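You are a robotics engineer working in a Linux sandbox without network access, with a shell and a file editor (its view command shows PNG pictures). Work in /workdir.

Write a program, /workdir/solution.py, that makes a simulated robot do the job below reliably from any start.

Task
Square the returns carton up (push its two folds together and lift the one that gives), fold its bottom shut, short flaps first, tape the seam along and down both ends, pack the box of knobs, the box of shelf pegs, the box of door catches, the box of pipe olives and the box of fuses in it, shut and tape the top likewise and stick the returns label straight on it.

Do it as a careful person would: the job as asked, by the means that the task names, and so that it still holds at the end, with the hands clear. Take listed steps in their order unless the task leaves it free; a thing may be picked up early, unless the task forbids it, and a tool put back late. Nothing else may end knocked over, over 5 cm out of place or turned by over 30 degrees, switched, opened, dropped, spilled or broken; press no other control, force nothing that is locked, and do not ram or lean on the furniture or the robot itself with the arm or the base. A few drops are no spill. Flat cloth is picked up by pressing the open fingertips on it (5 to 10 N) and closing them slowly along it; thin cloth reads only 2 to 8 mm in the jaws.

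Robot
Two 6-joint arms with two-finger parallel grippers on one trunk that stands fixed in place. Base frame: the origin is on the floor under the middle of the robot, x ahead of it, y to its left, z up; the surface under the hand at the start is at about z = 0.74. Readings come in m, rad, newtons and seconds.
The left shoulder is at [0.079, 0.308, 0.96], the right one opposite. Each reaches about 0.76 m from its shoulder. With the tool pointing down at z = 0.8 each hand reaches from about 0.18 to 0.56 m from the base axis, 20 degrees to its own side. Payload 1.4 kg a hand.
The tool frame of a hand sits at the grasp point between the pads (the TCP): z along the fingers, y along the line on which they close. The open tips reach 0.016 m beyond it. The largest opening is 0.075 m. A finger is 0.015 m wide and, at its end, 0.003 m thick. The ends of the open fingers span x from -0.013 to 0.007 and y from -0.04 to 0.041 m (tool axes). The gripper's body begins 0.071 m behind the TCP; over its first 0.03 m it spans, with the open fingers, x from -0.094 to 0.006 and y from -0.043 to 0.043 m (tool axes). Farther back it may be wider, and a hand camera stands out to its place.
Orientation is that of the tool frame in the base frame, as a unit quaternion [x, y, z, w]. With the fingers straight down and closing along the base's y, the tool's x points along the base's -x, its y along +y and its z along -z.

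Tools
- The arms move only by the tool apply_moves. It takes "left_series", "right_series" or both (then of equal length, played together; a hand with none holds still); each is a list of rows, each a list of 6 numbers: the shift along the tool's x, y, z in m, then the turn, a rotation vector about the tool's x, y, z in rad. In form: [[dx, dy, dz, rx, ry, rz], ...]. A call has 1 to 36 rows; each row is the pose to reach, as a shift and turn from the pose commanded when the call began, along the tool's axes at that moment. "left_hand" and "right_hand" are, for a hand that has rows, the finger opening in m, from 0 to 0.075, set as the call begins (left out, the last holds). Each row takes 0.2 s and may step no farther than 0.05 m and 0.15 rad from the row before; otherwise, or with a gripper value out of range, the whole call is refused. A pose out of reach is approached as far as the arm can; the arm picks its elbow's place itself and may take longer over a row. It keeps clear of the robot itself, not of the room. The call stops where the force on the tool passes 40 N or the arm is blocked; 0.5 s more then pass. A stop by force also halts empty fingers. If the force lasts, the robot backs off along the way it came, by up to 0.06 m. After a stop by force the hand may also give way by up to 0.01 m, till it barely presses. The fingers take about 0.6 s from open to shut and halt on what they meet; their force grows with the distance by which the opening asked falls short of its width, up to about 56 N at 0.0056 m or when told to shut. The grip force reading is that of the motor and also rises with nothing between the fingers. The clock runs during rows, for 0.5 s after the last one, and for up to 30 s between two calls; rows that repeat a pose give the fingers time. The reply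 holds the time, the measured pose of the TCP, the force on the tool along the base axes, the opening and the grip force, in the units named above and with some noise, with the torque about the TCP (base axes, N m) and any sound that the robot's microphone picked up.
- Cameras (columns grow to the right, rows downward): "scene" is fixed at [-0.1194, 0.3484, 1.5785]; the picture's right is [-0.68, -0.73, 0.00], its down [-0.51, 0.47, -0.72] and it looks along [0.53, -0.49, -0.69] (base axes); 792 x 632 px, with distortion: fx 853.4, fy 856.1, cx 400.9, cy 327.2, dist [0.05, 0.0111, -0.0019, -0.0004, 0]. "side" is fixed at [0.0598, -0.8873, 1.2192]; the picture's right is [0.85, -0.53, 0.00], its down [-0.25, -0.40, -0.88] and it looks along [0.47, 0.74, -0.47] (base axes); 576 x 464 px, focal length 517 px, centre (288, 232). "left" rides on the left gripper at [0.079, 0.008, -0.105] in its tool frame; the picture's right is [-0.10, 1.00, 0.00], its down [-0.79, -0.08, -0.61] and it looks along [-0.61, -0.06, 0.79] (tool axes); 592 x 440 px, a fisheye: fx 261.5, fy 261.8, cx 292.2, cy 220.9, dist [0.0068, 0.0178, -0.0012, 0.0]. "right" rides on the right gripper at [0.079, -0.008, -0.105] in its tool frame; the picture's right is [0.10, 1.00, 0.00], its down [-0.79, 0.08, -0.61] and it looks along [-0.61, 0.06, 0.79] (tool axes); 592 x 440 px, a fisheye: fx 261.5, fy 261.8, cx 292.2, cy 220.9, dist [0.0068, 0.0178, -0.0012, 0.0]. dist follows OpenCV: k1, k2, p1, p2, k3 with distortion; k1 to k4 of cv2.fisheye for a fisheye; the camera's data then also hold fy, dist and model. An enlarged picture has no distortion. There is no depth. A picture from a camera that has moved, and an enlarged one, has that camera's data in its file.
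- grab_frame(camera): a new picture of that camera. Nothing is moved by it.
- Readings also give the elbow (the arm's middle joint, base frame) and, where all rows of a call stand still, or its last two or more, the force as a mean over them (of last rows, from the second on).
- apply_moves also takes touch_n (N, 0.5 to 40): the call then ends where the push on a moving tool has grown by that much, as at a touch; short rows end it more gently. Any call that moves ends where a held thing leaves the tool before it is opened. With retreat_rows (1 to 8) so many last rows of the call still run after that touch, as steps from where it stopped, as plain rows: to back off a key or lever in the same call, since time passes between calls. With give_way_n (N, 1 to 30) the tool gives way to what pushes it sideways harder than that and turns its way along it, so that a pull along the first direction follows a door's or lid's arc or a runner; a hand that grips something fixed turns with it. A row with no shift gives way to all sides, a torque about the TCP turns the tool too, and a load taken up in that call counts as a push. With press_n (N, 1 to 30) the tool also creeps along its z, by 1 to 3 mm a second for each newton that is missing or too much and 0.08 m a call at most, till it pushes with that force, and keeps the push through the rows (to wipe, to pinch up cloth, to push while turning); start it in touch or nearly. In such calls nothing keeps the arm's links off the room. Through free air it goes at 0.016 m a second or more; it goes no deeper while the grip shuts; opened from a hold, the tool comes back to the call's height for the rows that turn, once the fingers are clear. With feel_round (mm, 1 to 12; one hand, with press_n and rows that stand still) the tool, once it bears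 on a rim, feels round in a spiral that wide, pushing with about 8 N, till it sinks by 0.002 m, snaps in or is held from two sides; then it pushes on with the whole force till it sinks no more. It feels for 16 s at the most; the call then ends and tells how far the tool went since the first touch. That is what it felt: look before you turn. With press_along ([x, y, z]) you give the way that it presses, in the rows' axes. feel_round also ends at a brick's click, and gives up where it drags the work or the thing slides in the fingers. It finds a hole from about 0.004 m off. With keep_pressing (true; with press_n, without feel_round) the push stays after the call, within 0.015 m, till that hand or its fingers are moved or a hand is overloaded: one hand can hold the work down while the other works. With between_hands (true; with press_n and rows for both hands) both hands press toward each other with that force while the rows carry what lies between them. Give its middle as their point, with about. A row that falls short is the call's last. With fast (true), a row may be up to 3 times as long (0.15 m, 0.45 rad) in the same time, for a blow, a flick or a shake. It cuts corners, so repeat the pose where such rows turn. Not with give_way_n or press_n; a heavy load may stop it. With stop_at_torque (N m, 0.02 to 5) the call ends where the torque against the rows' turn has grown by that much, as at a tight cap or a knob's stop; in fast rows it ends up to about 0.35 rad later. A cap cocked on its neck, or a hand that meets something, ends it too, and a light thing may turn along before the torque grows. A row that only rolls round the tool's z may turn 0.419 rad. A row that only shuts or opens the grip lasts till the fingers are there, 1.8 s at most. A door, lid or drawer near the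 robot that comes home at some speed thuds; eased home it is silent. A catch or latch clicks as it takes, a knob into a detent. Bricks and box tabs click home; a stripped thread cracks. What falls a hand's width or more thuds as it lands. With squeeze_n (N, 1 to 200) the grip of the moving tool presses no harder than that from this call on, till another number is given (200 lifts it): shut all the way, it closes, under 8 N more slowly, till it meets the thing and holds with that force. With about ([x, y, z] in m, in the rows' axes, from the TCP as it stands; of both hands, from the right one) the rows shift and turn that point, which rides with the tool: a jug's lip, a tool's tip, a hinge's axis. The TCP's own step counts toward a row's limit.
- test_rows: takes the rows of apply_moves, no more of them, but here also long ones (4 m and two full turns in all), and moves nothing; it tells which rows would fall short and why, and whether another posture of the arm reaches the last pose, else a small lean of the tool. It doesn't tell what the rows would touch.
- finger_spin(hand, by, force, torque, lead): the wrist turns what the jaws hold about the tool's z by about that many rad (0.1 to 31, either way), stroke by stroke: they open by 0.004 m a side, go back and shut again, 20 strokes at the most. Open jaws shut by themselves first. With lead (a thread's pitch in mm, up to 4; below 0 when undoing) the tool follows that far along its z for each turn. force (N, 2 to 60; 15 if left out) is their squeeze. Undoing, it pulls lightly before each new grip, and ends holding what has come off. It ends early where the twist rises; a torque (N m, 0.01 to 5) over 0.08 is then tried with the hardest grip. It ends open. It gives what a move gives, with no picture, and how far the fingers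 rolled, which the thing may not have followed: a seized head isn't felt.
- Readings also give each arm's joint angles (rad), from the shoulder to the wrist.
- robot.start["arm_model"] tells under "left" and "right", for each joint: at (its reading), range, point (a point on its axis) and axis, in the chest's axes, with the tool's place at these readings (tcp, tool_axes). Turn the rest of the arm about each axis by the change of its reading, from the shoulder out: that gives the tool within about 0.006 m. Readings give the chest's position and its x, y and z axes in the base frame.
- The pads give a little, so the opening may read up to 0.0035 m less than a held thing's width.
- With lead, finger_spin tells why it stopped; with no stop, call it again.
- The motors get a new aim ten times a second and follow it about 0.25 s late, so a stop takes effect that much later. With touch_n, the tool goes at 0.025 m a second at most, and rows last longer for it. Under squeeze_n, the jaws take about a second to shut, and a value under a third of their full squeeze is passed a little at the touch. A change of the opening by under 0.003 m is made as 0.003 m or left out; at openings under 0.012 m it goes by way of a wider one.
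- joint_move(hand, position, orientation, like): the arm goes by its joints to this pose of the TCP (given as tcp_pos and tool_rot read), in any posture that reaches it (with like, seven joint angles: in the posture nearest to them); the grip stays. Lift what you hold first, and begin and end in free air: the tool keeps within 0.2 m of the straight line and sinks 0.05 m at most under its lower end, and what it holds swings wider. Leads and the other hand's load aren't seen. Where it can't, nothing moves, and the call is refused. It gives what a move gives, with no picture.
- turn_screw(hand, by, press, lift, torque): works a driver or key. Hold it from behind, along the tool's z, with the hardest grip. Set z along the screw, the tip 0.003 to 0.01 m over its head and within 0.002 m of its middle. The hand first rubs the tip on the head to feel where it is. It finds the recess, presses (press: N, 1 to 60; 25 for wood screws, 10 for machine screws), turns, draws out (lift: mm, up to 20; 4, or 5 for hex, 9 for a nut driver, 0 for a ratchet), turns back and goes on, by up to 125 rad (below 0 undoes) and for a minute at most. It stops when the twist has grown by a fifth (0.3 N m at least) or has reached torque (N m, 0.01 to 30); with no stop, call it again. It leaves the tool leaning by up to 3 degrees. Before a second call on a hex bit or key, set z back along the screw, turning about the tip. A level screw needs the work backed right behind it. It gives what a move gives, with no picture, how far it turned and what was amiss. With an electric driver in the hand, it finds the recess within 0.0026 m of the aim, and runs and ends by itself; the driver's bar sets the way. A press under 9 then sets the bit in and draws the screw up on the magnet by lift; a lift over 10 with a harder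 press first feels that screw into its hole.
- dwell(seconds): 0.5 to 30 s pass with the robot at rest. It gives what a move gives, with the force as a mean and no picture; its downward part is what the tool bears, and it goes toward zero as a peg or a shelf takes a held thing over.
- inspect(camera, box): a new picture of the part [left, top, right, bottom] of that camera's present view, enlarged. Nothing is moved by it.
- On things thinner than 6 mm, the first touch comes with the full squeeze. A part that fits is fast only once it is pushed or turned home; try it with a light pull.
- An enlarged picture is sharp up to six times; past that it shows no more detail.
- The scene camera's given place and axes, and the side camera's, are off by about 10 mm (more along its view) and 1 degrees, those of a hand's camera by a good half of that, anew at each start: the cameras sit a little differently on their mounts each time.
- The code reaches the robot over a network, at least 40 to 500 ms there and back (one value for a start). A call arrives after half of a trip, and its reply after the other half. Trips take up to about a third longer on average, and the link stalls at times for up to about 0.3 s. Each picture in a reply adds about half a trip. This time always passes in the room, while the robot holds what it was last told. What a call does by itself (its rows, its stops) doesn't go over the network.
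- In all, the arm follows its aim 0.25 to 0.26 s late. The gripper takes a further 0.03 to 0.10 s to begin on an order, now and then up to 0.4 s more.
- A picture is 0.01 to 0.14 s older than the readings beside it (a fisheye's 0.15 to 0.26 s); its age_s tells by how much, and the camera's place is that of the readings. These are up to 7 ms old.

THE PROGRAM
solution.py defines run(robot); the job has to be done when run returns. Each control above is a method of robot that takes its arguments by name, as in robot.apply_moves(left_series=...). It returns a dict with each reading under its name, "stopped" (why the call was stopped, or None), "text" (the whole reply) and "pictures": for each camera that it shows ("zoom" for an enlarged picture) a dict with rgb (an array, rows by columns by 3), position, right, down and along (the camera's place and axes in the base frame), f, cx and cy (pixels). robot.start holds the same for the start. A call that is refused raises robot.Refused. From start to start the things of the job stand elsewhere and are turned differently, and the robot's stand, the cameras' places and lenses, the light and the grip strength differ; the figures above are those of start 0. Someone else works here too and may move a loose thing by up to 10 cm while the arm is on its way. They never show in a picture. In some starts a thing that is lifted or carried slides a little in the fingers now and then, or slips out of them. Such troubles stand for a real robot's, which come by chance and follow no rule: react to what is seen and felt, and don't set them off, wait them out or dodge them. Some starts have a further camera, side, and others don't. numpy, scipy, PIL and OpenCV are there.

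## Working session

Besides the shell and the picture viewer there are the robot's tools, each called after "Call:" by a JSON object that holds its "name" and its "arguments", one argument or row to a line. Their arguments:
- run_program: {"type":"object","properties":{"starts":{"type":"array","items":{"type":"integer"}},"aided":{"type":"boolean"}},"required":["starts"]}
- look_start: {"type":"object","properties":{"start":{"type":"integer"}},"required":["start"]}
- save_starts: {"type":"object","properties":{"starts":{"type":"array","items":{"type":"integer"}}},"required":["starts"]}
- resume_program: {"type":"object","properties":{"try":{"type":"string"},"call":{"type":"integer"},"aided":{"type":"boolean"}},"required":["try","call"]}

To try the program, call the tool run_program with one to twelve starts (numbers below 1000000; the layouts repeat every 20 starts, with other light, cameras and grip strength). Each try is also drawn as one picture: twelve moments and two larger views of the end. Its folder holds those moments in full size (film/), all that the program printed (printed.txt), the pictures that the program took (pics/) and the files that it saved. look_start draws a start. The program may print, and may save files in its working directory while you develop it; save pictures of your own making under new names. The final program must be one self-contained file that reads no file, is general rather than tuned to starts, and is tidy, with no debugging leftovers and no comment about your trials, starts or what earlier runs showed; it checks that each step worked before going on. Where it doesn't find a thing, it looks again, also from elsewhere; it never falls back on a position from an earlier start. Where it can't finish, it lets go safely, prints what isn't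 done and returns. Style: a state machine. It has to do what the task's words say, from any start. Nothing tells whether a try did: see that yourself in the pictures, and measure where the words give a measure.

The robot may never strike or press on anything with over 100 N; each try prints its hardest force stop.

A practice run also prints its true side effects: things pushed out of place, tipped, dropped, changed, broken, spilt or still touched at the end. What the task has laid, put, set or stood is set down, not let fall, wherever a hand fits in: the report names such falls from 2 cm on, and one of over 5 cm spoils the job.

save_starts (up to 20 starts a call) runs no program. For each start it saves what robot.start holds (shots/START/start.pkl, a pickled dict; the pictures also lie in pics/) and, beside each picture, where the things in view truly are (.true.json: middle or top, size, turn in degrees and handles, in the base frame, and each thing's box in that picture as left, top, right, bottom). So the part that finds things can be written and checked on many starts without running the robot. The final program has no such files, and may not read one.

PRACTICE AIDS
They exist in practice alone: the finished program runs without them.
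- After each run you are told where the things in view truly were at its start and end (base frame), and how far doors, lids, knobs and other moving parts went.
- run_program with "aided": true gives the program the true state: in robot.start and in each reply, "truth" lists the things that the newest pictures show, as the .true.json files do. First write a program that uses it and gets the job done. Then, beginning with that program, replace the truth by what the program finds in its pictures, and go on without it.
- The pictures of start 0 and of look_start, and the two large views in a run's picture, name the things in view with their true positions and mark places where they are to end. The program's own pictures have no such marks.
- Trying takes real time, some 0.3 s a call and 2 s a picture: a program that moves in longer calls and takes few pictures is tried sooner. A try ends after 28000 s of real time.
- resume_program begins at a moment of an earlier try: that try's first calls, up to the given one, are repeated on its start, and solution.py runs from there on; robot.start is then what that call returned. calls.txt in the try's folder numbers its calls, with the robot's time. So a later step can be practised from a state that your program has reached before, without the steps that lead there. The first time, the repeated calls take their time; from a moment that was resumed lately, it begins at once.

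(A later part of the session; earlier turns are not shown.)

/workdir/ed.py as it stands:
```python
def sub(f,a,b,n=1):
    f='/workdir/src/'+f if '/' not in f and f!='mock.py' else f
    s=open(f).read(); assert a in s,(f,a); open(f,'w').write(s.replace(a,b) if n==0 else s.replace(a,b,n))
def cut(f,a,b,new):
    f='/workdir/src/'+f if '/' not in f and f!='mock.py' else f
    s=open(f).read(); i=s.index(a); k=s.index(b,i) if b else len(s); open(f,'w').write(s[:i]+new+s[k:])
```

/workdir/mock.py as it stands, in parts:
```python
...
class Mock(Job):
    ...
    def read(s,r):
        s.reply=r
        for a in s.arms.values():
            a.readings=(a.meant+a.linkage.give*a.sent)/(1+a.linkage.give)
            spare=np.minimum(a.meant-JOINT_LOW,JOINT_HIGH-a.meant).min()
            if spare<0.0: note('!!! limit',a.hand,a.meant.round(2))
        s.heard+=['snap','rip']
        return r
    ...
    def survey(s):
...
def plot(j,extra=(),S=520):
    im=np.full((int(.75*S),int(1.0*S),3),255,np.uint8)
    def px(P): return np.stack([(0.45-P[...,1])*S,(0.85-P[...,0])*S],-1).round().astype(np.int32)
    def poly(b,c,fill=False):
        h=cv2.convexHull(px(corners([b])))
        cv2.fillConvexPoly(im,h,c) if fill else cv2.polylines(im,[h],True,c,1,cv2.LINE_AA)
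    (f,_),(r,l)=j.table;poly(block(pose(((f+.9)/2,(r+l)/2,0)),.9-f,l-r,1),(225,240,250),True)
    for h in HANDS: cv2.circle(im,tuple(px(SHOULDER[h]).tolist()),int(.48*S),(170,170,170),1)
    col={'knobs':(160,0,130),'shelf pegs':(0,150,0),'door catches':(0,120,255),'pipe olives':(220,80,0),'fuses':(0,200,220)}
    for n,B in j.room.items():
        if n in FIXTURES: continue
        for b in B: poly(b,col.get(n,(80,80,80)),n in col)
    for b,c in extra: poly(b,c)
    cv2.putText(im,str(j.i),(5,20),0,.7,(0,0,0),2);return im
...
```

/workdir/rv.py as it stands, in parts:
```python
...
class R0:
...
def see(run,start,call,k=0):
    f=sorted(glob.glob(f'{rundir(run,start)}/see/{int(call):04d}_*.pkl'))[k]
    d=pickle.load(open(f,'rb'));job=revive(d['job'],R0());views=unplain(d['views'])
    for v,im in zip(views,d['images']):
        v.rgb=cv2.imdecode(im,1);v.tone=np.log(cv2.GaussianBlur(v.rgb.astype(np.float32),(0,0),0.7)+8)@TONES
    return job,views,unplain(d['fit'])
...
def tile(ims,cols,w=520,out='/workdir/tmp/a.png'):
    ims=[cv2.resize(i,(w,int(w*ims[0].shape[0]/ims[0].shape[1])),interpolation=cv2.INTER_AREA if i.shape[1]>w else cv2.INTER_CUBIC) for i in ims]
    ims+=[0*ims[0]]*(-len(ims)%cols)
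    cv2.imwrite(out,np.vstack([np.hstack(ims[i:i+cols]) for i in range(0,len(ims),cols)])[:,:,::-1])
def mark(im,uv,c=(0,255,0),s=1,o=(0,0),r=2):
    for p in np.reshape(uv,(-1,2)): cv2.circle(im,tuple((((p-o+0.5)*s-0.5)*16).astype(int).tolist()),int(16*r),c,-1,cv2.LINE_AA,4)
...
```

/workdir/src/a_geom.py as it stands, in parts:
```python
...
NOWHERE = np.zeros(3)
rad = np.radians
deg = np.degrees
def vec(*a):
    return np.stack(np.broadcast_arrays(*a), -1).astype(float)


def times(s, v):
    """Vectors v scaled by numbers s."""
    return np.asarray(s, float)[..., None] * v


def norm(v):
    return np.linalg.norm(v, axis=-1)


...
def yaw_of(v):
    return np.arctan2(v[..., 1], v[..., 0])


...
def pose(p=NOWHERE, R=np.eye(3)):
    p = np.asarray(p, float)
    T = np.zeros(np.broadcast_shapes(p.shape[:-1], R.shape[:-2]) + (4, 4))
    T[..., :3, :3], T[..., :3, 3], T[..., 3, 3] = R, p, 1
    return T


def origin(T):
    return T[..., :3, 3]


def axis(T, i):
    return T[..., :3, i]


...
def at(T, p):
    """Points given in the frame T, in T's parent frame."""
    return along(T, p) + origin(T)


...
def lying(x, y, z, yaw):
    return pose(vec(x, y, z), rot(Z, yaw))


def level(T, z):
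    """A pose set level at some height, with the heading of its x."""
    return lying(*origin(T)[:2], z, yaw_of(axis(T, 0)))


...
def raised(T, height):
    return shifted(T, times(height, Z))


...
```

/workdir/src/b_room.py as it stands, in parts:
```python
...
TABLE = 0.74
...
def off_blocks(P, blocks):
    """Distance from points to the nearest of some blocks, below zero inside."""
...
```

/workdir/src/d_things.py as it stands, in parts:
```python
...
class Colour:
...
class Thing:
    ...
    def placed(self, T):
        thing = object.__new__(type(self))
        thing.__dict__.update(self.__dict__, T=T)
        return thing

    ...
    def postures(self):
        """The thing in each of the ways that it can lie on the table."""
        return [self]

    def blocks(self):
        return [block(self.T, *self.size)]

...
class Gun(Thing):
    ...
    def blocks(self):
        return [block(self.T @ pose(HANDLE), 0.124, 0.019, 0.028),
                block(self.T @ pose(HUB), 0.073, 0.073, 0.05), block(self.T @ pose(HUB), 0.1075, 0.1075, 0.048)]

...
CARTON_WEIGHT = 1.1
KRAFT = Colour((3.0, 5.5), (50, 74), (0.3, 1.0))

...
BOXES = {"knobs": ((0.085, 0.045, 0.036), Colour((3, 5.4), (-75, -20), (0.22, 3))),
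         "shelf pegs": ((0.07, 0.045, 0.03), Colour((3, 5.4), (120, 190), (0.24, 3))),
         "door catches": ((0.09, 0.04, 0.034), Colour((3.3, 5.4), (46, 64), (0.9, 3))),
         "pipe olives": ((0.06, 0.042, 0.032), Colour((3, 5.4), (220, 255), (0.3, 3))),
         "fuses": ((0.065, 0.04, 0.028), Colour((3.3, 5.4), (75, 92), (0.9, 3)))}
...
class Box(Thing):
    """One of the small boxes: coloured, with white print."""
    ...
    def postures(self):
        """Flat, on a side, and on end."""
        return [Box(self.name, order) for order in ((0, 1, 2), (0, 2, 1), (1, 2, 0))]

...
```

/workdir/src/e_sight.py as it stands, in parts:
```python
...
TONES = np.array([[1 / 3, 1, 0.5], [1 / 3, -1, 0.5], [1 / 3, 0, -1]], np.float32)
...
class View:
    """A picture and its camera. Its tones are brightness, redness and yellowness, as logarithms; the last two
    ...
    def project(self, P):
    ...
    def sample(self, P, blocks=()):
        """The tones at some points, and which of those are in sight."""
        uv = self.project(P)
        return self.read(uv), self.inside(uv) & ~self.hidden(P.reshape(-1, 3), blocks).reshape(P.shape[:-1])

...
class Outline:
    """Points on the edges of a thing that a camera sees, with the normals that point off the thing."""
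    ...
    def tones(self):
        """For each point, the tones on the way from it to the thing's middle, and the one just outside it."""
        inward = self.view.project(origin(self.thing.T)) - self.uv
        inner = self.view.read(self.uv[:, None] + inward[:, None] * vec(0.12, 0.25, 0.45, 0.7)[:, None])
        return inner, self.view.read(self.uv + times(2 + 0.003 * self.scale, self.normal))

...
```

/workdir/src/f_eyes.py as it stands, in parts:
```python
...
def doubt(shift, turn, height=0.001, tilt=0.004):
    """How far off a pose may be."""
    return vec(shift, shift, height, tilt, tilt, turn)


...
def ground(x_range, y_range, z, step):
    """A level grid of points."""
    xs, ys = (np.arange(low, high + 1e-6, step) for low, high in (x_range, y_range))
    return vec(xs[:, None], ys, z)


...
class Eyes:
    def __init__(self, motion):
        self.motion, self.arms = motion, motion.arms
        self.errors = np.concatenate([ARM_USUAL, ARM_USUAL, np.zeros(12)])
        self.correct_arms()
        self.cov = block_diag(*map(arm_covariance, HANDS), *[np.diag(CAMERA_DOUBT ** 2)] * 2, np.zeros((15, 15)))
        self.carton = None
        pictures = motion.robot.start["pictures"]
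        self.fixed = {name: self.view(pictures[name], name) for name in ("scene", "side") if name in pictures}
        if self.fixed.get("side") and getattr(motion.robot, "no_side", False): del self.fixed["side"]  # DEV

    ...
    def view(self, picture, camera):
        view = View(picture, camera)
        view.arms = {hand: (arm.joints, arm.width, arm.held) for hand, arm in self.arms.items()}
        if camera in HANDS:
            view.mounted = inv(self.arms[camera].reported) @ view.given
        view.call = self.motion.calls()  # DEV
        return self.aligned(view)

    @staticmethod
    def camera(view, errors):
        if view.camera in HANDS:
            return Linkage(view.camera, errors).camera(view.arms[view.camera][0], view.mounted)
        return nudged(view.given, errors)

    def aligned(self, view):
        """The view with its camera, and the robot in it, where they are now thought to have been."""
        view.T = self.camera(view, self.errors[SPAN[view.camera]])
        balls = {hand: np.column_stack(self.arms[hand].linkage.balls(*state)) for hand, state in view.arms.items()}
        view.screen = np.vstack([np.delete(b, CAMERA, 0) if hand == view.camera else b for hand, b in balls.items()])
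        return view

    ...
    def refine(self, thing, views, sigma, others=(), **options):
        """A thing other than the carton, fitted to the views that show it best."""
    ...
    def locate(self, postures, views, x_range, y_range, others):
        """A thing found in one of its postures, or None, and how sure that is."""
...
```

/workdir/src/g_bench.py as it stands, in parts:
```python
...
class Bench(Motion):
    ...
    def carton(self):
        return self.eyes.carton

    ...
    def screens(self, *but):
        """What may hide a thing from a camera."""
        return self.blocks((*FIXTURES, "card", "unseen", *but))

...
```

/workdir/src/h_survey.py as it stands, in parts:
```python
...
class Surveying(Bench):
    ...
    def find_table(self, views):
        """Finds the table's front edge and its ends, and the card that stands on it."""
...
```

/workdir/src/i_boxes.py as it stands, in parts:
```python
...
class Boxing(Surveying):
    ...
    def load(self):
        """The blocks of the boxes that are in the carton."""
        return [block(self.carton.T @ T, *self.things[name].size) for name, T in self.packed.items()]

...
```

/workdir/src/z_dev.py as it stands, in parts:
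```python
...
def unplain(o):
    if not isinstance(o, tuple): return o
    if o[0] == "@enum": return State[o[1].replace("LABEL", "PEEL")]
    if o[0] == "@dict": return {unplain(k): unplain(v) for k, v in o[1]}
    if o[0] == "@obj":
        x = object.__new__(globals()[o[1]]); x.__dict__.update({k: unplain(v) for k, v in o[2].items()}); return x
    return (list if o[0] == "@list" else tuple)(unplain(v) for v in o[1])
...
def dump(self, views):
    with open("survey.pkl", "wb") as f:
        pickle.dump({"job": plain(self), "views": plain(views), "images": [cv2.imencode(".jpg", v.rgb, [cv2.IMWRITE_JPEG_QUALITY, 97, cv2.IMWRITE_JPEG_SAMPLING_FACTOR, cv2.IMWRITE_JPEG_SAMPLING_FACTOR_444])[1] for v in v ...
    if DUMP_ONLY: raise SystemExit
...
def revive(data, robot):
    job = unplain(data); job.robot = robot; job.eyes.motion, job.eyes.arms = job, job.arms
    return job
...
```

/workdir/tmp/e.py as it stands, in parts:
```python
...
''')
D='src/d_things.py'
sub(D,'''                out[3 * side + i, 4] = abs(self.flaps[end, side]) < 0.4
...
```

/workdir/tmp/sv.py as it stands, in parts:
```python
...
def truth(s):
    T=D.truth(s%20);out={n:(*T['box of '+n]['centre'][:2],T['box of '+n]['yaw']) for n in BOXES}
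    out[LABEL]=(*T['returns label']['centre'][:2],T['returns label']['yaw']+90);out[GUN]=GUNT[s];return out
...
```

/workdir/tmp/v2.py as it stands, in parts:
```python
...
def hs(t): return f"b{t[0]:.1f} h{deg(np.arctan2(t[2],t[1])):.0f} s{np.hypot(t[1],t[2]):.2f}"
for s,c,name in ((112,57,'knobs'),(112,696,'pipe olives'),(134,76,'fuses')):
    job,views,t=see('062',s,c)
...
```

```bash
cd /workdir && cat src/h_survey.py; cat svall.sh; cat tmp/sv.py | head -50
```

```text
# ----------------------------------------------------------------------------
# The survey: the flat carton shows the arms' errors, then everything else is found.
# ----------------------------------------------------------------------------
GUN, LABEL = "tape gun", "label"
WORK_AREA, TABLE_WIDTH = ((0.1, 0.9), (-1.1, 0.6)), 1.18


def rise(profile):
    return np.correlate(np.pad(profile, 8, "edge"), np.sign(np.arange(-8, 9)), "valid")


class Surveying(Bench):
    def survey(self):
        self.room = {**FIXTURES, "unseen": [block(pose((0.7, 0, TABLE)), 1.1, 3, 0.2), block(pose((0.9, 0, 1)), 0.56, 3, 0.6)]}
        views = [self.find_flat_carton()]
        views += self.calibrate()
        views += self.overview(vec(0.58, 0.05, TABLE), vec(0.52, -0.56, TABLE))
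        views += self.overview(vec(0.38, 0.16, TABLE), vec(0.42, -0.64, TABLE))
        views += [self.eyes.take(name) for name in self.eyes.fixed]
        for view in views[-len(self.eyes.fixed):]:
            if not self.learn_from(view) and view.camera == "scene" and len(Outline(view, self.carton).uv) > 60:
                raise Moved("the carton has moved")
        self.dump(views)  # DEV
        self.eyes.pin()
        del self.room["unseen"]
        self.find_table([self.eyes.aligned(view) for view in views])
        self.find_things(views)

    def find_flat_carton(self):
        for attempt in range(2):
            view = self.eyes.take("scene")
            fits = []
            for guess in search([view], flat_carton(0.45, -0.25, -SHUT), 0.26, rad(np.arange(-49, 50, 3.5))):
                self.eyes.expect(guess, carton_doubt(0.03, 0.04, 0.003, dict.fromkeys(range(4), 0.01)))
                fits.append((self.eyes.fit([view], starts=(24, 4, 1)), guess))
            fit, guess = max(fits, key=lambda pair: pair[0].evidence)
            self.show("flat", [view], fit)  # DEV
            if fit.share > 0.65 and fit.count > 50:
                self.eyes.believe(fit)
                return view
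            self.travel(PARKED)
        raise Trouble("the carton isn't seen")

    def learn_from(self, view, least=0.62):
        fit = self.eyes.fit([view], starts=(100, 10, 1))
        self.show("learn", [view], fit)  # DEV
        good = fit.count > 45 and fit.share > least
        if good:
            self.eyes.believe(fit)
        return good

    def calibrate(self):
        """Looks at the carton from the postures that tell most of the arms' errors."""
        views, learnt = [], dict.fromkeys(HANDS, 0)
        for turn in range(9):
            goals = {}
            for hand in HANDS[::1 if turn % 2 else -1]:
                target = origin(self.carton.T) + 0.05 * SIDE[hand] * Y
                other = self.swept(OTHER[hand], goals[OTHER[hand]], OPEN) if goals else None
                goals[hand] = self.vantage(hand, target, other, (0.27, 0.35, 0.43), lambda Q, T: (
                    (0.5 if turn else 0.05) * self.eyes.gains(hand, Q)
                    + 20 * np.minimum(SIDE[hand] * (origin(T)[:, 1] - target[1]) - 0.02, 0)))
            self.travel(goals)
            self.robot.dwell(seconds=0.5)
            for hand in HANDS:
                views.append(self.eyes.take(hand))
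                learnt[hand] += self.learn_from(views[-1], 0.62 if learnt[hand] > 1 else 0.74)
            if min(learnt.values()) >= 5:
                return views
        raise Trouble("the hands' cameras don't make out the carton")

    def overview(self, *targets):
        """A view of a point from each hand."""
        left = self.vantage("left", targets[0], None, (0.34, 0.42), downward)
        right = self.vantage("right", targets[1], self.swept("left", left, OPEN), (0.34, 0.42), downward)
        self.travel({"left": left, "right": right})
        views = [self.eyes.take(hand) for hand in HANDS]
        for view in views:
            self.learn_from(view)
        return views

    def find_table(self, views):
        """Finds the table's front edge and its ends, and the card that stands on it."""
        P = ground(*WORK_AREA, TABLE, 0.005)
        xs, ys = P[:, 0, 0], P[0, :, 1]
        wood = mosaic(views, P, WOOD)[0]
        middle = origin(self.carton.T)
        front = xs[np.argmax(rise(wood[:, np.abs(ys - middle[1]) < 0.45].mean(1)) * (xs < middle[0] - 0.02))]
        rises = rise(np.percentile(wood[(xs > front + 0.02) & (xs < front + 0.35)], 75, axis=0))
        left = ys[np.argmax((np.interp(ys - TABLE_WIDTH, ys, rises) - rises) * (ys > middle[1] + 0.35))]
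        self.table = (front, 0.9), (left - TABLE_WIDTH, left)
        parts, count = ndimage.label((mosaic(views, P, WHITE)[0] > 0.55) & (P[..., 0] > middle[0] + 0.1)
                                     & (np.abs(P[..., 1] - middle[1]) < 0.4))
        card = parts == 1 + np.argmax(np.bincount(parts.ravel(), minlength=2)[1:])
        wide = np.flatnonzero(card.sum(0) > 2)
        if len(wide) > 20:
            x, y = xs[card[:, wide].argmax(0)], ys[wide]
            half = len(y) // 3
            slope = np.median((x[half:] - x[:-half]) / (y[half:] - y[:-half]))
            y = y[np.abs(x - slope * y - np.median(x - slope * y)) < 0.02][[0, -1]].mean(), np.median(x - slope * y)
            foot = lying(y[1] + slope * y[0], y[0], TABLE, -math.atan(slope))
            self.room["card"] = [block(foot @ pose(R=rot(Y, rad(12))) @ pose((0.1, 0, 0.16)), 0.2, 0.46, 0.36)]
            note("card", origin(foot).round(3), deg(-math.atan(slope)).round())  # DEV
        note("table", np.round(self.table, 3).tolist())  # DEV

    def find_things(self, views):
        middle, doubtful = origin(self.carton.T), []
        (front, back), (right, left) = self.table
        wanted = [(GUN, Gun(), (right, middle[1] - 0.1)), (LABEL, Label(), (middle[1] + 0.2, left))]
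        for name, thing, across in wanted + [(name, Box(name), (middle[1], left)) for name in BOXES]:
            found, merit = self.eyes.locate([thing], views, (front, back), across, self.blocks((*FIXTURES, "carton")))
            self.show("locate " + name, views, self.eyes.last)  # DEV
            self.things[name] = thing.placed(shifted(thing.T, vec(middle[0], np.mean(across), 0)))
            if found:
                self.enter(name, found)
            if merit < SURE:
                doubtful.append(name)
        for name in doubtful:
            self.find(name)

    def enter(self, name, thing):
        if name == LABEL and axis(thing.T, 0)[0] < 0:
            thing = thing.placed(thing.T @ pose(R=rot(Z, math.pi)))
        super().enter(name, thing)
#!/bin/bash
cd /workdir; (./py tmp/sv.py 41 42 43 46 48 > tmp/s_a.txt 2>&1 & ./py tmp/sv.py 51 52 54 55 58 > tmp/s_b.txt 2>&1; wait); cat tmp/s_a.txt tmp/s_b.txt
"""offline survey: ./py tmp/sv.py START..."""
from rv import *
import devlib as D
GUNT={41:(.608,-.713,17),42:(.567,-.556,16),43:(.486,-.644,13),46:(.627,-.639,29),48:(.547,-.571,-13),51:(.374,-.509,0),52:(.575,-.752,19),54:(.549,-.666,10),55:(.437,-.638,11),58:(.549,-.616,10)}
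LEFT=[.33,.23,.31,.33,.28,.32,.27,.39,.29,.37,.32,.42,.22,.37,.28,.32,.32,.40,.33,.32]
def load(s,side=True):
    d=pickle.load(open(rundir('060',s)+'/survey.pkl','rb'));job=revive(d['job'],R0());views=unplain(d['views'])
    for v,im in zip(views,d['images']):
        v.rgb=cv2.imdecode(im,1);v.tone=np.log(cv2.GaussianBlur(v.rgb.astype(np.float32),(0,0),0.7)+8)@TONES
    job.eyes.pin();job.room.pop('unseen')
    views=[job.eyes.aligned(v) for v in views if side or v.camera!='side']
    return job,views
def truth(s):
    T=D.truth(s%20);out={n:(*T['box of '+n]['centre'][:2],T['box of '+n]['yaw']) for n in BOXES}
    out[LABEL]=(*T['returns label']['centre'][:2],T['returns label']['yaw']+90);out[GUN]=GUNT[s];return out
if __name__=='__main__':
  import rv
  rv.note=lambda *a:None
  for s in map(int,sys.argv[1:]):
    t0=time.time();job,views=load(s,s%2==0);T=truth(s);res={}
    def show(label,views,fit): res[label.split(' ',1)[1]]=fit
    job.show=show;job.find=lambda n:None
    job.find_table(views);job.find_things(views)
    o=f"{s} t{time.time()-t0:.0f} front {job.table[0][0]:.2f} L{job.table[1][1]-LEFT[s%20]:+.2f} W{job.table[1][1]-job.table[1][0]:.2f} card {'card' in job.room:d}"
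    for n,f in res.items():
        if f is None: o+=f" | {n[:4]} NONE";continue
        p=at(f.thing.T,GUN_MIDDLE if n==GUN else NOWHERE);e=(p[:2]-T[n][:2])*1000
        o+=f" | {n[:4]} {f.merit:.2f} {e[0]:.0f},{e[1]:.0f},{deg(wrap(yaw_of(axis(f.thing.T,0))-rad(T[n][2]),f.thing.period)):.0f}"
    print(o,flush=True)
```

```bash
cd /workdir && cat > tmp/c1.py <<'EOF'
from rv import *
import rv,devlib as D
rv.note=lambda *a:None
def hs(t): return f"{t[0]:.1f}/{deg(np.arctan2(t[2],t[1])):3.0f}/{np.hypot(t[1],t[2]):.2f}"
R={}
for d in sorted(glob.glob('/workdir/runs/06[012]_start*')):
    if not os.path.exists(d+'/survey.pkl'): continue
    s=int(d.split('start')[1]);dd=pickle.load(open(d+'/survey.pkl','rb'));job=revive(dd['job'],R0());views=unplain(dd['views'])
    for v,im in zip(views,dd['images']):
        v.rgb=cv2.imdecode(im,1);v.tone=np.log(cv2.GaussianBlur(v.rgb.astype(np.float32),(0,0),0.7)+8)@TONES;job.eyes.aligned(v)
    c=job.carton;T=D.truth(s%20)
    P=at(level(c.T,TABLE),ground((-.22,.22),(-.2,.2),0,.01).reshape(-1,3));P=P[(off_blocks(P,c.blocks())>0.012)&(off_blocks(P,c.blocks())<0.06)]
    K=at(level(c.T,TABLE+.011),ground((-.18,.18),(-.11,.11),0,.01).reshape(-1,3))
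    o=f'{s:3d}'
    for cam in('scene','side','left','right'):
        V=[v for v in views if v.camera==cam]
        if not V: o+=' |'+' '*30;continue
        def med(P,B=()):
            t=np.vstack([t[k] for t,k in (v.sample(P,B) for v in V)]);return np.median(t,0) if len(t) else np.zeros(3)
        w,k=med(P,c.blocks()),med(K);r={'wood':w,'kraft':k}
        for n in BOXES:
            t=T['box of '+n];B=Box(n).placed(lying(*t['centre'],rad(t['yaw'])));Q=at(B.T,ground((-.85,.85),(-.85,.85),1,.1).reshape(-1,3)*B.size/2)
            r[n]=np.vstack([t[k] for t,k in (v.sample(Q) for v in V)])
        A=np.vstack([r[n] for n in BOXES]);A=A[A[:,0]>np.percentile(A[:,0],80)] if len(A) else np.zeros((1,3));r['white']=np.median(A,0)
        R[s,cam]=r;o+=f' | {hs(w)} k{hs(k)[4:]} w{r["white"][1]:+.2f}{r["white"][2]:+.2f}'
    print(o)
pickle.dump(R,open('/workdir/tmp/tones.pkl','wb'))
EOF
./py tmp/c1.py
```

```text
 41 | 4.8/ 60/0.36 k 60/0.54 w+0.07+0.09 | 4.9/ 62/0.37 k 60/0.50 w+0.05+0.07 | 4.7/ 66/0.32 k 63/0.44 w+0.01+0.05 | 4.7/ 63/0.38 k 61/0.50 w+0.05+0.08
 42 | 5.0/ 67/0.25 k 63/0.37 w-0.02-0.03 | 5.0/ 67/0.32 k 65/0.43 w+0.01+0.02 | 5.0/ 66/0.38 k 63/0.48 w+0.03+0.08 | 4.9/ 66/0.31 k 63/0.44 w+0.01-0.01
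 43 | 4.9/ 64/0.44 k 62/0.54 w+0.07+0.13 | 4.9/ 62/0.42 k 61/0.56 w+0.08+0.12 | 4.9/ 62/0.49 k 60/0.59 w+0.10+0.17 | 4.7/ 64/0.39 k 62/0.50 w+0.05+0.08
 46 | 4.9/ 65/0.36 k 62/0.49 w+0.03+0.07 | 5.0/ 64/0.38 k 62/0.49 w+0.04+0.08 | 4.9/ 68/0.37 k 64/0.47 w+0.02+0.08 | 4.9/ 64/0.38 k 62/0.49 w+0.04+0.06
 48 | 4.8/ 62/0.43 k 61/0.54 w+0.07+0.11 | 4.8/ 61/0.50 k 60/0.62 w+0.12+0.17 | 4.8/ 66/0.40 k 64/0.49 w+0.03+0.09 | 4.9/ 66/0.31 k 64/0.44 w+0.00+0.02
 51 | 4.6/ 68/0.36 k 66/0.47 w+0.01+0.09 | 4.7/ 64/0.33 k 64/0.50 w+0.03+0.03 | 4.6/ 67/0.38 k 66/0.48 w+0.01+0.09 | 4.6/ 66/0.42 k 65/0.53 w+0.05+0.09
 52 | 4.7/ 65/0.41 k 62/0.53 w+0.05+0.11 | 4.9/ 62/0.47 k 60/0.58 w+0.07+0.11 | 4.6/ 64/0.45 k 61/0.57 w+0.08+0.14 | 4.8/ 64/0.46 k 61/0.57 w+0.06+0.12
 54 | 4.8/ 63/0.41 k 61/0.49 w+0.05+0.09 | 5.0/ 65/0.31 k 62/0.42 w+0.01+0.02 | 4.9/ 64/0.41 k 62/0.50 w+0.05+0.09 | 4.9/ 62/0.38 k 60/0.49 w+0.06+0.06
 55 | 4.6/ 69/0.29 k 65/0.39 w-0.02+0.02 | 4.7/ 69/0.31 k 65/0.40 w-0.00+0.04 | 4.7/ 68/0.33 k 65/0.42 w-0.00+0.05 | 4.7/ 64/0.29 k 62/0.40 w+0.00-0.00
 58 | 4.9/ 65/0.40 k 63/0.48 w+0.04+0.09 | 4.9/ 65/0.36 k 62/0.48 w+0.03+0.05 | 5.0/ 64/0.41 k 61/0.51 w+0.06+0.10 | 4.9/ 62/0.30 k 60/0.41 w+0.03+0.01
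 61 | 4.7/ 69/0.45 k 66/0.56 w+0.04+0.14 |                               | 4.8/ 67/0.43 k 64/0.57 w+0.06+0.16 | 4.8/ 66/0.47 k 63/0.60 w+0.05+0.15
 63 | 4.9/ 65/0.31 k 63/0.40 w+0.00+0.03 |                               | 4.8/ 65/0.27 k 62/0.37 w-0.01-0.00 | 4.6/ 65/0.24 k 63/0.34 w-0.02-0.05
 82 | 4.9/ 62/0.41 k 60/0.51 w+0.07+0.10 | 4.9/ 62/0.32 k 60/0.43 w+0.02+0.02 | 4.9/ 64/0.34 k 62/0.43 w+0.01+0.05 | 5.0/ 61/0.35 k 60/0.47 w+0.04+0.04
 84 | 4.9/ 66/0.54 k 63/0.64 w+0.10+0.21 | 4.9/ 66/0.43 k 64/0.56 w+0.07+0.14 | 4.9/ 68/0.43 k 65/0.53 w+0.03+0.12 | 4.9/ 67/0.41 k 64/0.53 w+0.03+0.08
100 | 5.0/ 64/0.42 k 62/0.52 w+0.06+0.11 |                               | 4.8/ 65/0.46 k 63/0.56 w+0.07+0.15 | 4.9/ 63/0.43 k 61/0.54 w+0.07+0.11
103 | 4.8/ 65/0.35 k 63/0.46 w+0.02+0.05 |                               | 4.8/ 65/0.39 k 63/0.48 w+0.03+0.09 | 4.8/ 64/0.36 k 62/0.46 w+0.04+0.04
106 | 4.7/ 64/0.36 k 62/0.45 w+0.03+0.06 |                               | 4.8/ 68/0.27 k 65/0.36 w-0.03-0.01 | 4.8/ 63/0.37 k 61/0.48 w+0.04+0.06
109 | 5.0/ 64/0.32 k 61/0.43 w+0.02+0.03 |                               | 4.9/ 69/0.28 k 64/0.38 w-0.02+0.01 | 4.8/ 69/0.28 k 65/0.40 w-0.01-0.00
112 | 4.9/ 62/0.41 k 61/0.51 w+0.06+0.11 |                               | 4.8/ 63/0.39 k 60/0.50 w+0.06+0.09 | 4.8/ 73/0.25 k 68/0.34 w-0.07-0.04
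113 | 4.8/ 71/0.21 k 66/0.32 w-0.05-0.04 |                               | 4.7/ 62/0.35 k 60/0.45 w+0.03+0.05 | 4.8/ 70/0.24 k 66/0.36 w-0.04-0.02
121 | 4.8/ 63/0.41 k 61/0.56 w+0.07+0.12 | 4.6/ 63/0.42 k 62/0.53 w+0.08+0.11 | 4.6/ 65/0.37 k 62/0.50 w+0.05+0.10 | 4.7/ 63/0.41 k 61/0.53 w+0.05+0.10
124 | 4.9/ 66/0.42 k 63/0.55 w+0.05+0.11 | 4.7/ 62/0.47 k 62/0.57 w+0.10+0.09 | 4.6/ 64/0.48 k 62/0.57 w+0.07+0.14 | 4.8/ 64/0.45 k 63/0.56 w+0.06+0.10
125 | 4.9/ 66/0.35 k 63/0.48 w+0.03+0.07 | 4.9/ 64/0.35 k 61/0.47 w+0.04+0.07 | 4.8/ 66/0.37 k 63/0.47 w+0.03+0.07 | 4.9/ 65/0.35 k 63/0.47 w+0.03+0.05
128 | 4.8/ 63/0.36 k 62/0.48 w+0.03+0.06 | 4.9/ 63/0.40 k 61/0.52 w+0.04+0.06 | 4.7/ 67/0.34 k 65/0.44 w-0.00+0.05 | 4.8/ 63/0.40 k 62/0.53 w+0.04+0.06
131 | 4.7/ 64/0.42 k 63/0.52 w+0.05+0.11 | 4.8/ 62/0.34 k 63/0.53 w+0.06+0.07 | 4.7/ 66/0.35 k 64/0.44 w+0.01+0.06 | 4.8/ 65/0.40 k 63/0.52 w+0.06+0.10
134 | 5.0/ 61/0.37 k 60/0.50 w+0.06+0.07 | 5.1/ 60/0.39 k 60/0.51 w+0.08+0.09 | 4.9/ 67/0.29 k 64/0.39 w-0.01+0.00 | 5.0/ 63/0.38 k 61/0.49 w+0.04+0.06
```

```bash
cd /workdir && cat > tmp/c2.py <<'EOF'
from rv import *
import rv
R=pickle.load(open('/workdir/tmp/tones.pkl','rb'));KR=vec(0,0.225,0.43)
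col={'knobs':(130,0,160),'shelf pegs':(0,150,0),'door catches':(255,120,0),'pipe olives':(0,80,220),'fuses':(200,190,0),'wood':(0,0,0)}
D={n:[] for n in col}
for d in sorted(glob.glob('/workdir/runs/062_start*')):
    s=int(d.split('start')[1])
    for n in BOXES:
        for f in sorted(glob.glob(d+f"/see/*_confirm_{n.replace(' ','_')}.pkl"))[:3]:
            job,views,t=see('062',s,os.path.basename(f)[:4])
            if not isinstance(t,Box) or t.name!=n: continue
            for v in views:
                if (s,v.camera) not in R: continue
                cast=(R[s,v.camera]['kraft']-KR)*(0,1,1)
                O=Outline(v,t,job.screens(n))
                if len(O.uv)<20: continue
                uv=O.uv-times(0.0025*O.scale+1,O.normal);D[n].append(v.read(uv)-cast)
                D['wood'].append(v.read(O.uv+times(0.006*O.scale+2,O.normal))[::3]-cast)
ims=[]
for k in range(2):
    im=np.full((600,600,3),255,np.uint8)
    for n,A in D.items():
        A=np.vstack(A)
        if k==0: P=np.c_[300+A[:,1]*250,380-A[:,2]*250]
        else:
            if n not in('wood','fuses','door catches'): continue
            P=np.c_[(deg(np.arctan2(A[:,2],A[:,1]))-40)*10,590-np.hypot(A[:,1],A[:,2])*350]
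        for p in P.astype(int): cv2.circle(im,tuple(p.tolist()),1,col[n],-1)
    if k:
        for h in range(40,100,10): cv2.putText(im,str(h),((h-40)*10,595),0,.4,(255,0,0))
        for q in np.arange(.2,1.7,.2): cv2.putText(im,f'{q:.1f}',(0,int(590-q*350)),0,.4,(255,0,0))
    else: cv2.circle(im,(300,380),int(.25*250),(255,0,0))
    ims.append(im)
tile(ims,2,600)
EOF
./py tmp/c2.py
```

```text
(no output)
```

View /workdir/tmp/a.png

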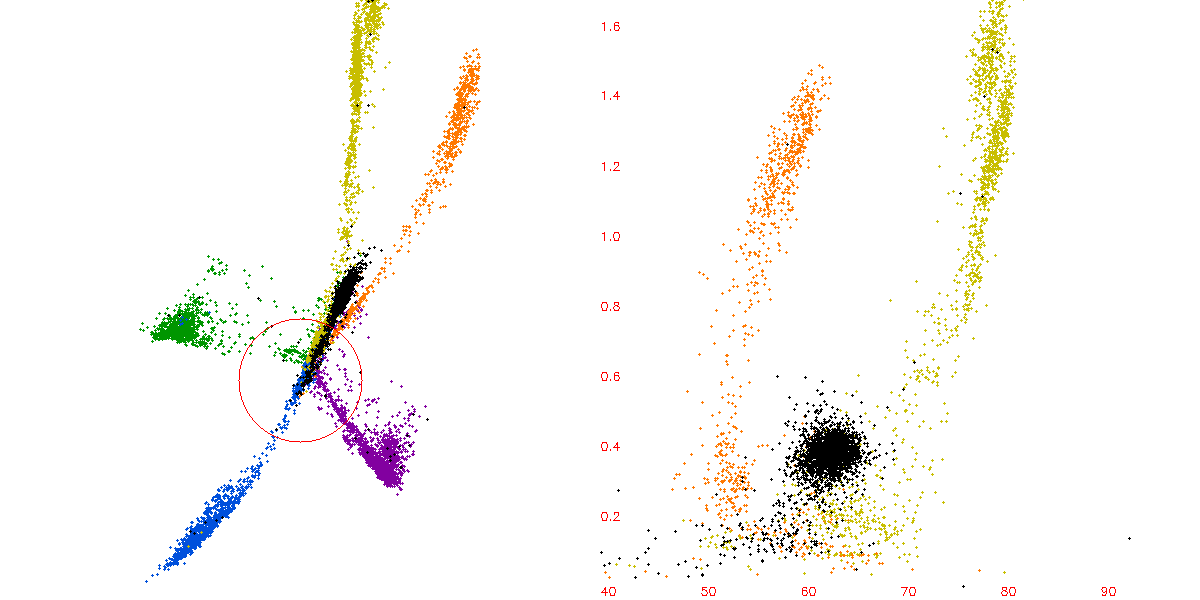

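```bash
cd /workdir && cat > tmp/e2.py <<'EOF'
from ed import *
f="src/f_eyes.py"
sub(f,'''        self.carton = None
        pictures''','''        self.carton, self.casts = None, {}
        pictures''')
sub(f,'''        view = View(picture, camera)
''','''        view = View(picture, camera)
        view.tone -= self.casts.get(camera, 0)
        view.cast = self.casts.get(camera, 0)  # DEV
''')
sub(f,'''    @staticmethod
    def camera(view, errors):''','''    def balance(self, views):
        """Takes each camera's colour cast, as the flat carton shows it, out of these views and all later ones."""
        P = raised(level(self.carton.T, TABLE), 0.011) @ pose(ground((-0.18, 0.18), (-0.11, 0.11), 0, 0.01))
        for camera in {view.camera for view in views}:
            own = [view for view in views if view.camera == camera]
            tones = np.vstack([tones[seen] for tones, seen in (view.sample(origin(P)) for view in own)])
            self.casts[camera] = (np.median(tones, 0) - KRAFT_TONE) * (0, 1, 1) if len(tones) > 100 else NOWHERE
            for view in own:
                view.tone -= self.casts[camera]
                view.cast = self.casts[camera]  # DEV

    @staticmethod
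    def camera(view, errors):''')
sub("src/d_things.py","KRAFT = Colour((3.0, 5.5), (50, 74), (0.3, 1.0))","KRAFT, KRAFT_TONE = Colour((3.0, 5.5), (50, 74), (0.3, 1.0)), vec(4.7, 0.225, 0.43)")
sub("src/h_survey.py",'''        self.find_table([self.eyes.aligned(view) for view in views])
''','''        self.eyes.balance([self.eyes.aligned(view) for view in views])
        self.find_table(views)
''')
sub("rv.py","""        v.rgb=cv2.imdecode(im,1);v.tone=np.log(cv2.GaussianBlur(v.rgb.astype(np.float32),(0,0),0.7)+8)@TONES
""","""        v.rgb=cv2.imdecode(im,1);v.tone=np.log(cv2.GaussianBlur(v.rgb.astype(np.float32),(0,0),0.7)+8)@TONES
        R=pickle.load(open('/workdir/tmp/tones.pkl','rb'))
        v.tone-=v.cast if hasattr(v,'cast') else (R[start,v.camera]['kraft']-KRAFT_TONE)*(0,1,1) if (start,v.camera) in R else 0
""")
sub("tmp/sv.py","    job.find_table(views)","    job.eyes.casts={};job.eyes.balance(views);job.find_table(views)")
EOF
./py tmp/e2.py; grep -n "KRAFT\|WOOD\|WHITE\|PRINT" src/*.py | cut -c1-170; cat > tmp/v3.py <<'EOF'
from rv import *
import rv
for s,c,name in ((112,57,'knobs'),(112,696,'pipe olives'),(134,76,'fuses')):
    job,views,t=see('062',s,c)
    f=job.eyes.refine(job.things[name],views,doubt(0.005,0.1),job.screens(name),starts=(30,4,1));print(s,c,f.share,f.merit,origin(f.thing.T).round(3))
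ims=[]
for c in (80,85,90,120,125):
    job,views,t=see('062',134,c);job.room.pop('fuses',None)
    for p in Box('fuses').postures():
        b,m=job.eyes.locate([p],views,(.35,.65),(.07,.33),job.screens());print(c,p.size,round(m,2),b and (origin(b.T).round(3),round(deg(yaw_of(axis(b.T,0))))))
    T=Box('fuses').placed(lying(.504,.222,.754,rad(150)));f=job.eyes.refine(T,views,doubt(0.005,0.1),job.screens(),starts=(30,4,1));print('   from truth',f.share,f.merit,origin(f.thing.T).round(3),[(o.view.camera,(m>.3).mean().round(2)) for o,m in zip(f.outlines,f.met)])
    if c in(85,90,125):
      for v in views:
        m=v.project(origin(T.T));r=int(0.08*v.f[0]/norm(origin(T.T)-origin(v.T)));x,y=m.astype(int)
        im=cv2.getRectSubPix(v.rgb,(2*r,2*r),(float(x),float(y)));im=cv2.resize(im,(260,260),interpolation=cv2.INTER_CUBIC)
        O=Outline(v,T,job.screens());mark(im,O.uv,s=130/r,o=np.array((x-r+.5,y-r+.5)),r=1.2);ims.append(im)
tile(ims,4,260)
EOF
./py tmp/v3.py
```

```text
src/d_things.py:126:KRAFT, KRAFT_TONE = Colour((3.0, 5.5), (50, 74), (0.3, 1.0)), vec(4.7, 0.225, 0.43)
src/d_things.py:131:        super().__init__(T, (LENGTH, WIDTH, 2 * LID), KRAFT)
src/d_things.py:188:        return 0.1 + 0.9 * KRAFT(inner)
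src/d_things.py:204:PRINT = Colour((3.9, 6), (-200, 200), (-1, 0.27))
src/d_things.py:205:WHITE = Colour((4.7, 6), (-200, 200), (-1, 0.25))
src/d_things.py:206:WOOD = Colour((4.2, 5.6), (54, 80), (0.28, 0.85))
src/d_things.py:226:        return np.maximum(self.colour(tones), 0.6 * PRINT(tones))
src/d_things.py:229:        return np.maximum(self.faded(inner), 0.7 * PRINT(inner)) * (1 - self.colour(outer)) * (1 - 0.7 * PRINT(outer))
src/d_things.py:234:        both = min(1, self.faded(inner).mean() / 0.1) * min(1, PRINT(inner).mean() / 0.1)
src/d_things.py:242:        super().__init__(pose((0, 0, TABLE + 0.075)), (0.114, 0.076, 0.0004), WHITE)
src/d_things.py:256:        self.T, self.bends, self.colour = T, bends, PRINT
src/f_eyes.py:93:            self.casts[camera] = (np.median(tones, 0) - KRAFT_TONE) * (0, 1, 1) if len(tones) > 100 else NOWHERE
src/h_survey.py:90:        wood = mosaic(views, P, WOOD)[0]
src/h_survey.py:96:        parts, count = ndimage.label((mosaic(views, P, WHITE)[0] > 0.55) & (P[..., 0] > middle[0] + 0.1)
112 57 0.16 0.462 [0.47  0.123 0.758]
112 696 0.1388888888888889 0.44722223 [0.353 0.062 0.756]
134 76 0.05555555555555555 0.35000002 [0.496 0.223 0.754]
80 [0.065 0.04  0.028] 0.58 (array([0.503, 0.223, 0.754]), 151)
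80 [0.065 0.028 0.04 ] 0.58 (array([0.472, 0.243, 0.76 ]), 159)
80 [0.04  0.028 0.065] 0.64 (array([0.462, 0.248, 0.772]), 131)
   from truth 0.2982456140350877 0.5587719 [0.503 0.222 0.754] [('right', np.float64(0.08)), ('left', np.float64(0.67))]
85 [0.065 0.04  0.028] 0.46 None
85 [0.065 0.028 0.04 ] 0.5 (array([0.502, 0.218, 0.76 ]), 149)
85 [0.04  0.028 0.065] 0.64 (array([0.492, 0.23 , 0.772]), 156)
   from truth 0.42105263157894735 0.6447368 [0.505 0.223 0.754] [('right', np.float64(0.11)), ('left', np.float64(0.91))]
90 [0.065 0.04  0.028] 0.46 None
90 [0.065 0.028 0.04 ] 0.52 (array([0.502, 0.232, 0.76 ]), -29)
90 [0.04  0.028 0.065] 0.54 (array([0.494, 0.228, 0.772]), 128)
   from truth 0.4067796610169492 0.6347457 [0.504 0.222 0.754] [('right', np.float64(0.11)), ('left', np.float64(0.91))]
120 [0.065 0.04  0.028] 0.46 None
120 [0.065 0.028 0.04 ] 0.59 (array([0.506, 0.216, 0.76 ]), 151)
120 [0.04  0.028 0.065] 0.64 (array([0.521, 0.215, 0.772]), 62)
   from truth 0.9642857142857143 1.025 [0.504 0.224 0.754] [('left', np.float64(0.96))]
125 [0.065 0.04  0.028] 0.46 None
125 [0.065 0.028 0.04 ] 0.52 (array([0.522, 0.225, 0.76 ]), 54)
125 [0.04  0.028 0.065] 0.57 (array([0.514, 0.216, 0.772]), 125)
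   from truth 0.9090909090909091 0.98636365 [0.503 0.221 0.754] [('left', np.float64(0.91))]Traceback (most recent call last):
  File "/workdir/tmp/e2.py", line 30, in <module>
    sub("rv.py","""        v.rgb=cv2.imdecode(im,1);v.tone=np.log(cv2.GaussianBlur(v.rgb.astype(np.float32),(0,0),0.7)+8)@TONES
    ~~~^^^^^^^^^^^^^^^^^^^^^^^^^^^^^^^^^^^^^^^^^^^^^^^^^^^^^^^^^^^^^^^^^^^^^^^^^^^^^^^^^^^^^^^^^^^^^^^^^^^^^^^^^^^^^^^^^^^^^^^^
    ""","""        v.rgb=cv2.imdecode(im,1);v.tone=np.log(cv2.GaussianBlur(v.rgb.astype(np.float32),(0,0),0.7)+8)@TONES
    ^^^^^^^^^^^^^^^^^^^^^^^^^^^^^^^^^^^^^^^^^^^^^^^^^^^^^^^^^^^^^^^^^^^^^^^^^^^^^^^^^^^^^^^^^^^^^^^^^^^^^^^^^^^^^^^^^^^
            R=pickle.load(open('/workdir/tmp/tones.pkl','rb'))
            ^^^^^^^^^^^^^^^^^^^^^^^^^^^^^^^^^^^^^^^^^^^^^^^^^^
            v.tone-=v.cast if hasattr(v,'cast') else (R[start,v.camera]['kraft']-KRAFT_TONE)*(0,1,1) if (start,v.camera) in R else 0
            ^^^^^^^^^^^^^^^^^^^^^^^^^^^^^^^^^^^^^^^^^^^^^^^^^^^^^^^^^^^^^^^^^^^^^^^^^^^^^^^^^^^^^^^^^^^^^^^^^^^^^^^^^^^^^^^^^^^^^^^^
    """)
    ^^^^
  File "/workdir/ed.py", line 3, in sub
    s=open(f).read(); assert a in s,(f,a); open(f,'w').write(s.replace(a,b) if n==0 else s.replace(a,b,n))
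      ~~~~^^^
FileNotFoundError: [Errno 2] No such file or directory: '/workdir/src/rv.py'
```

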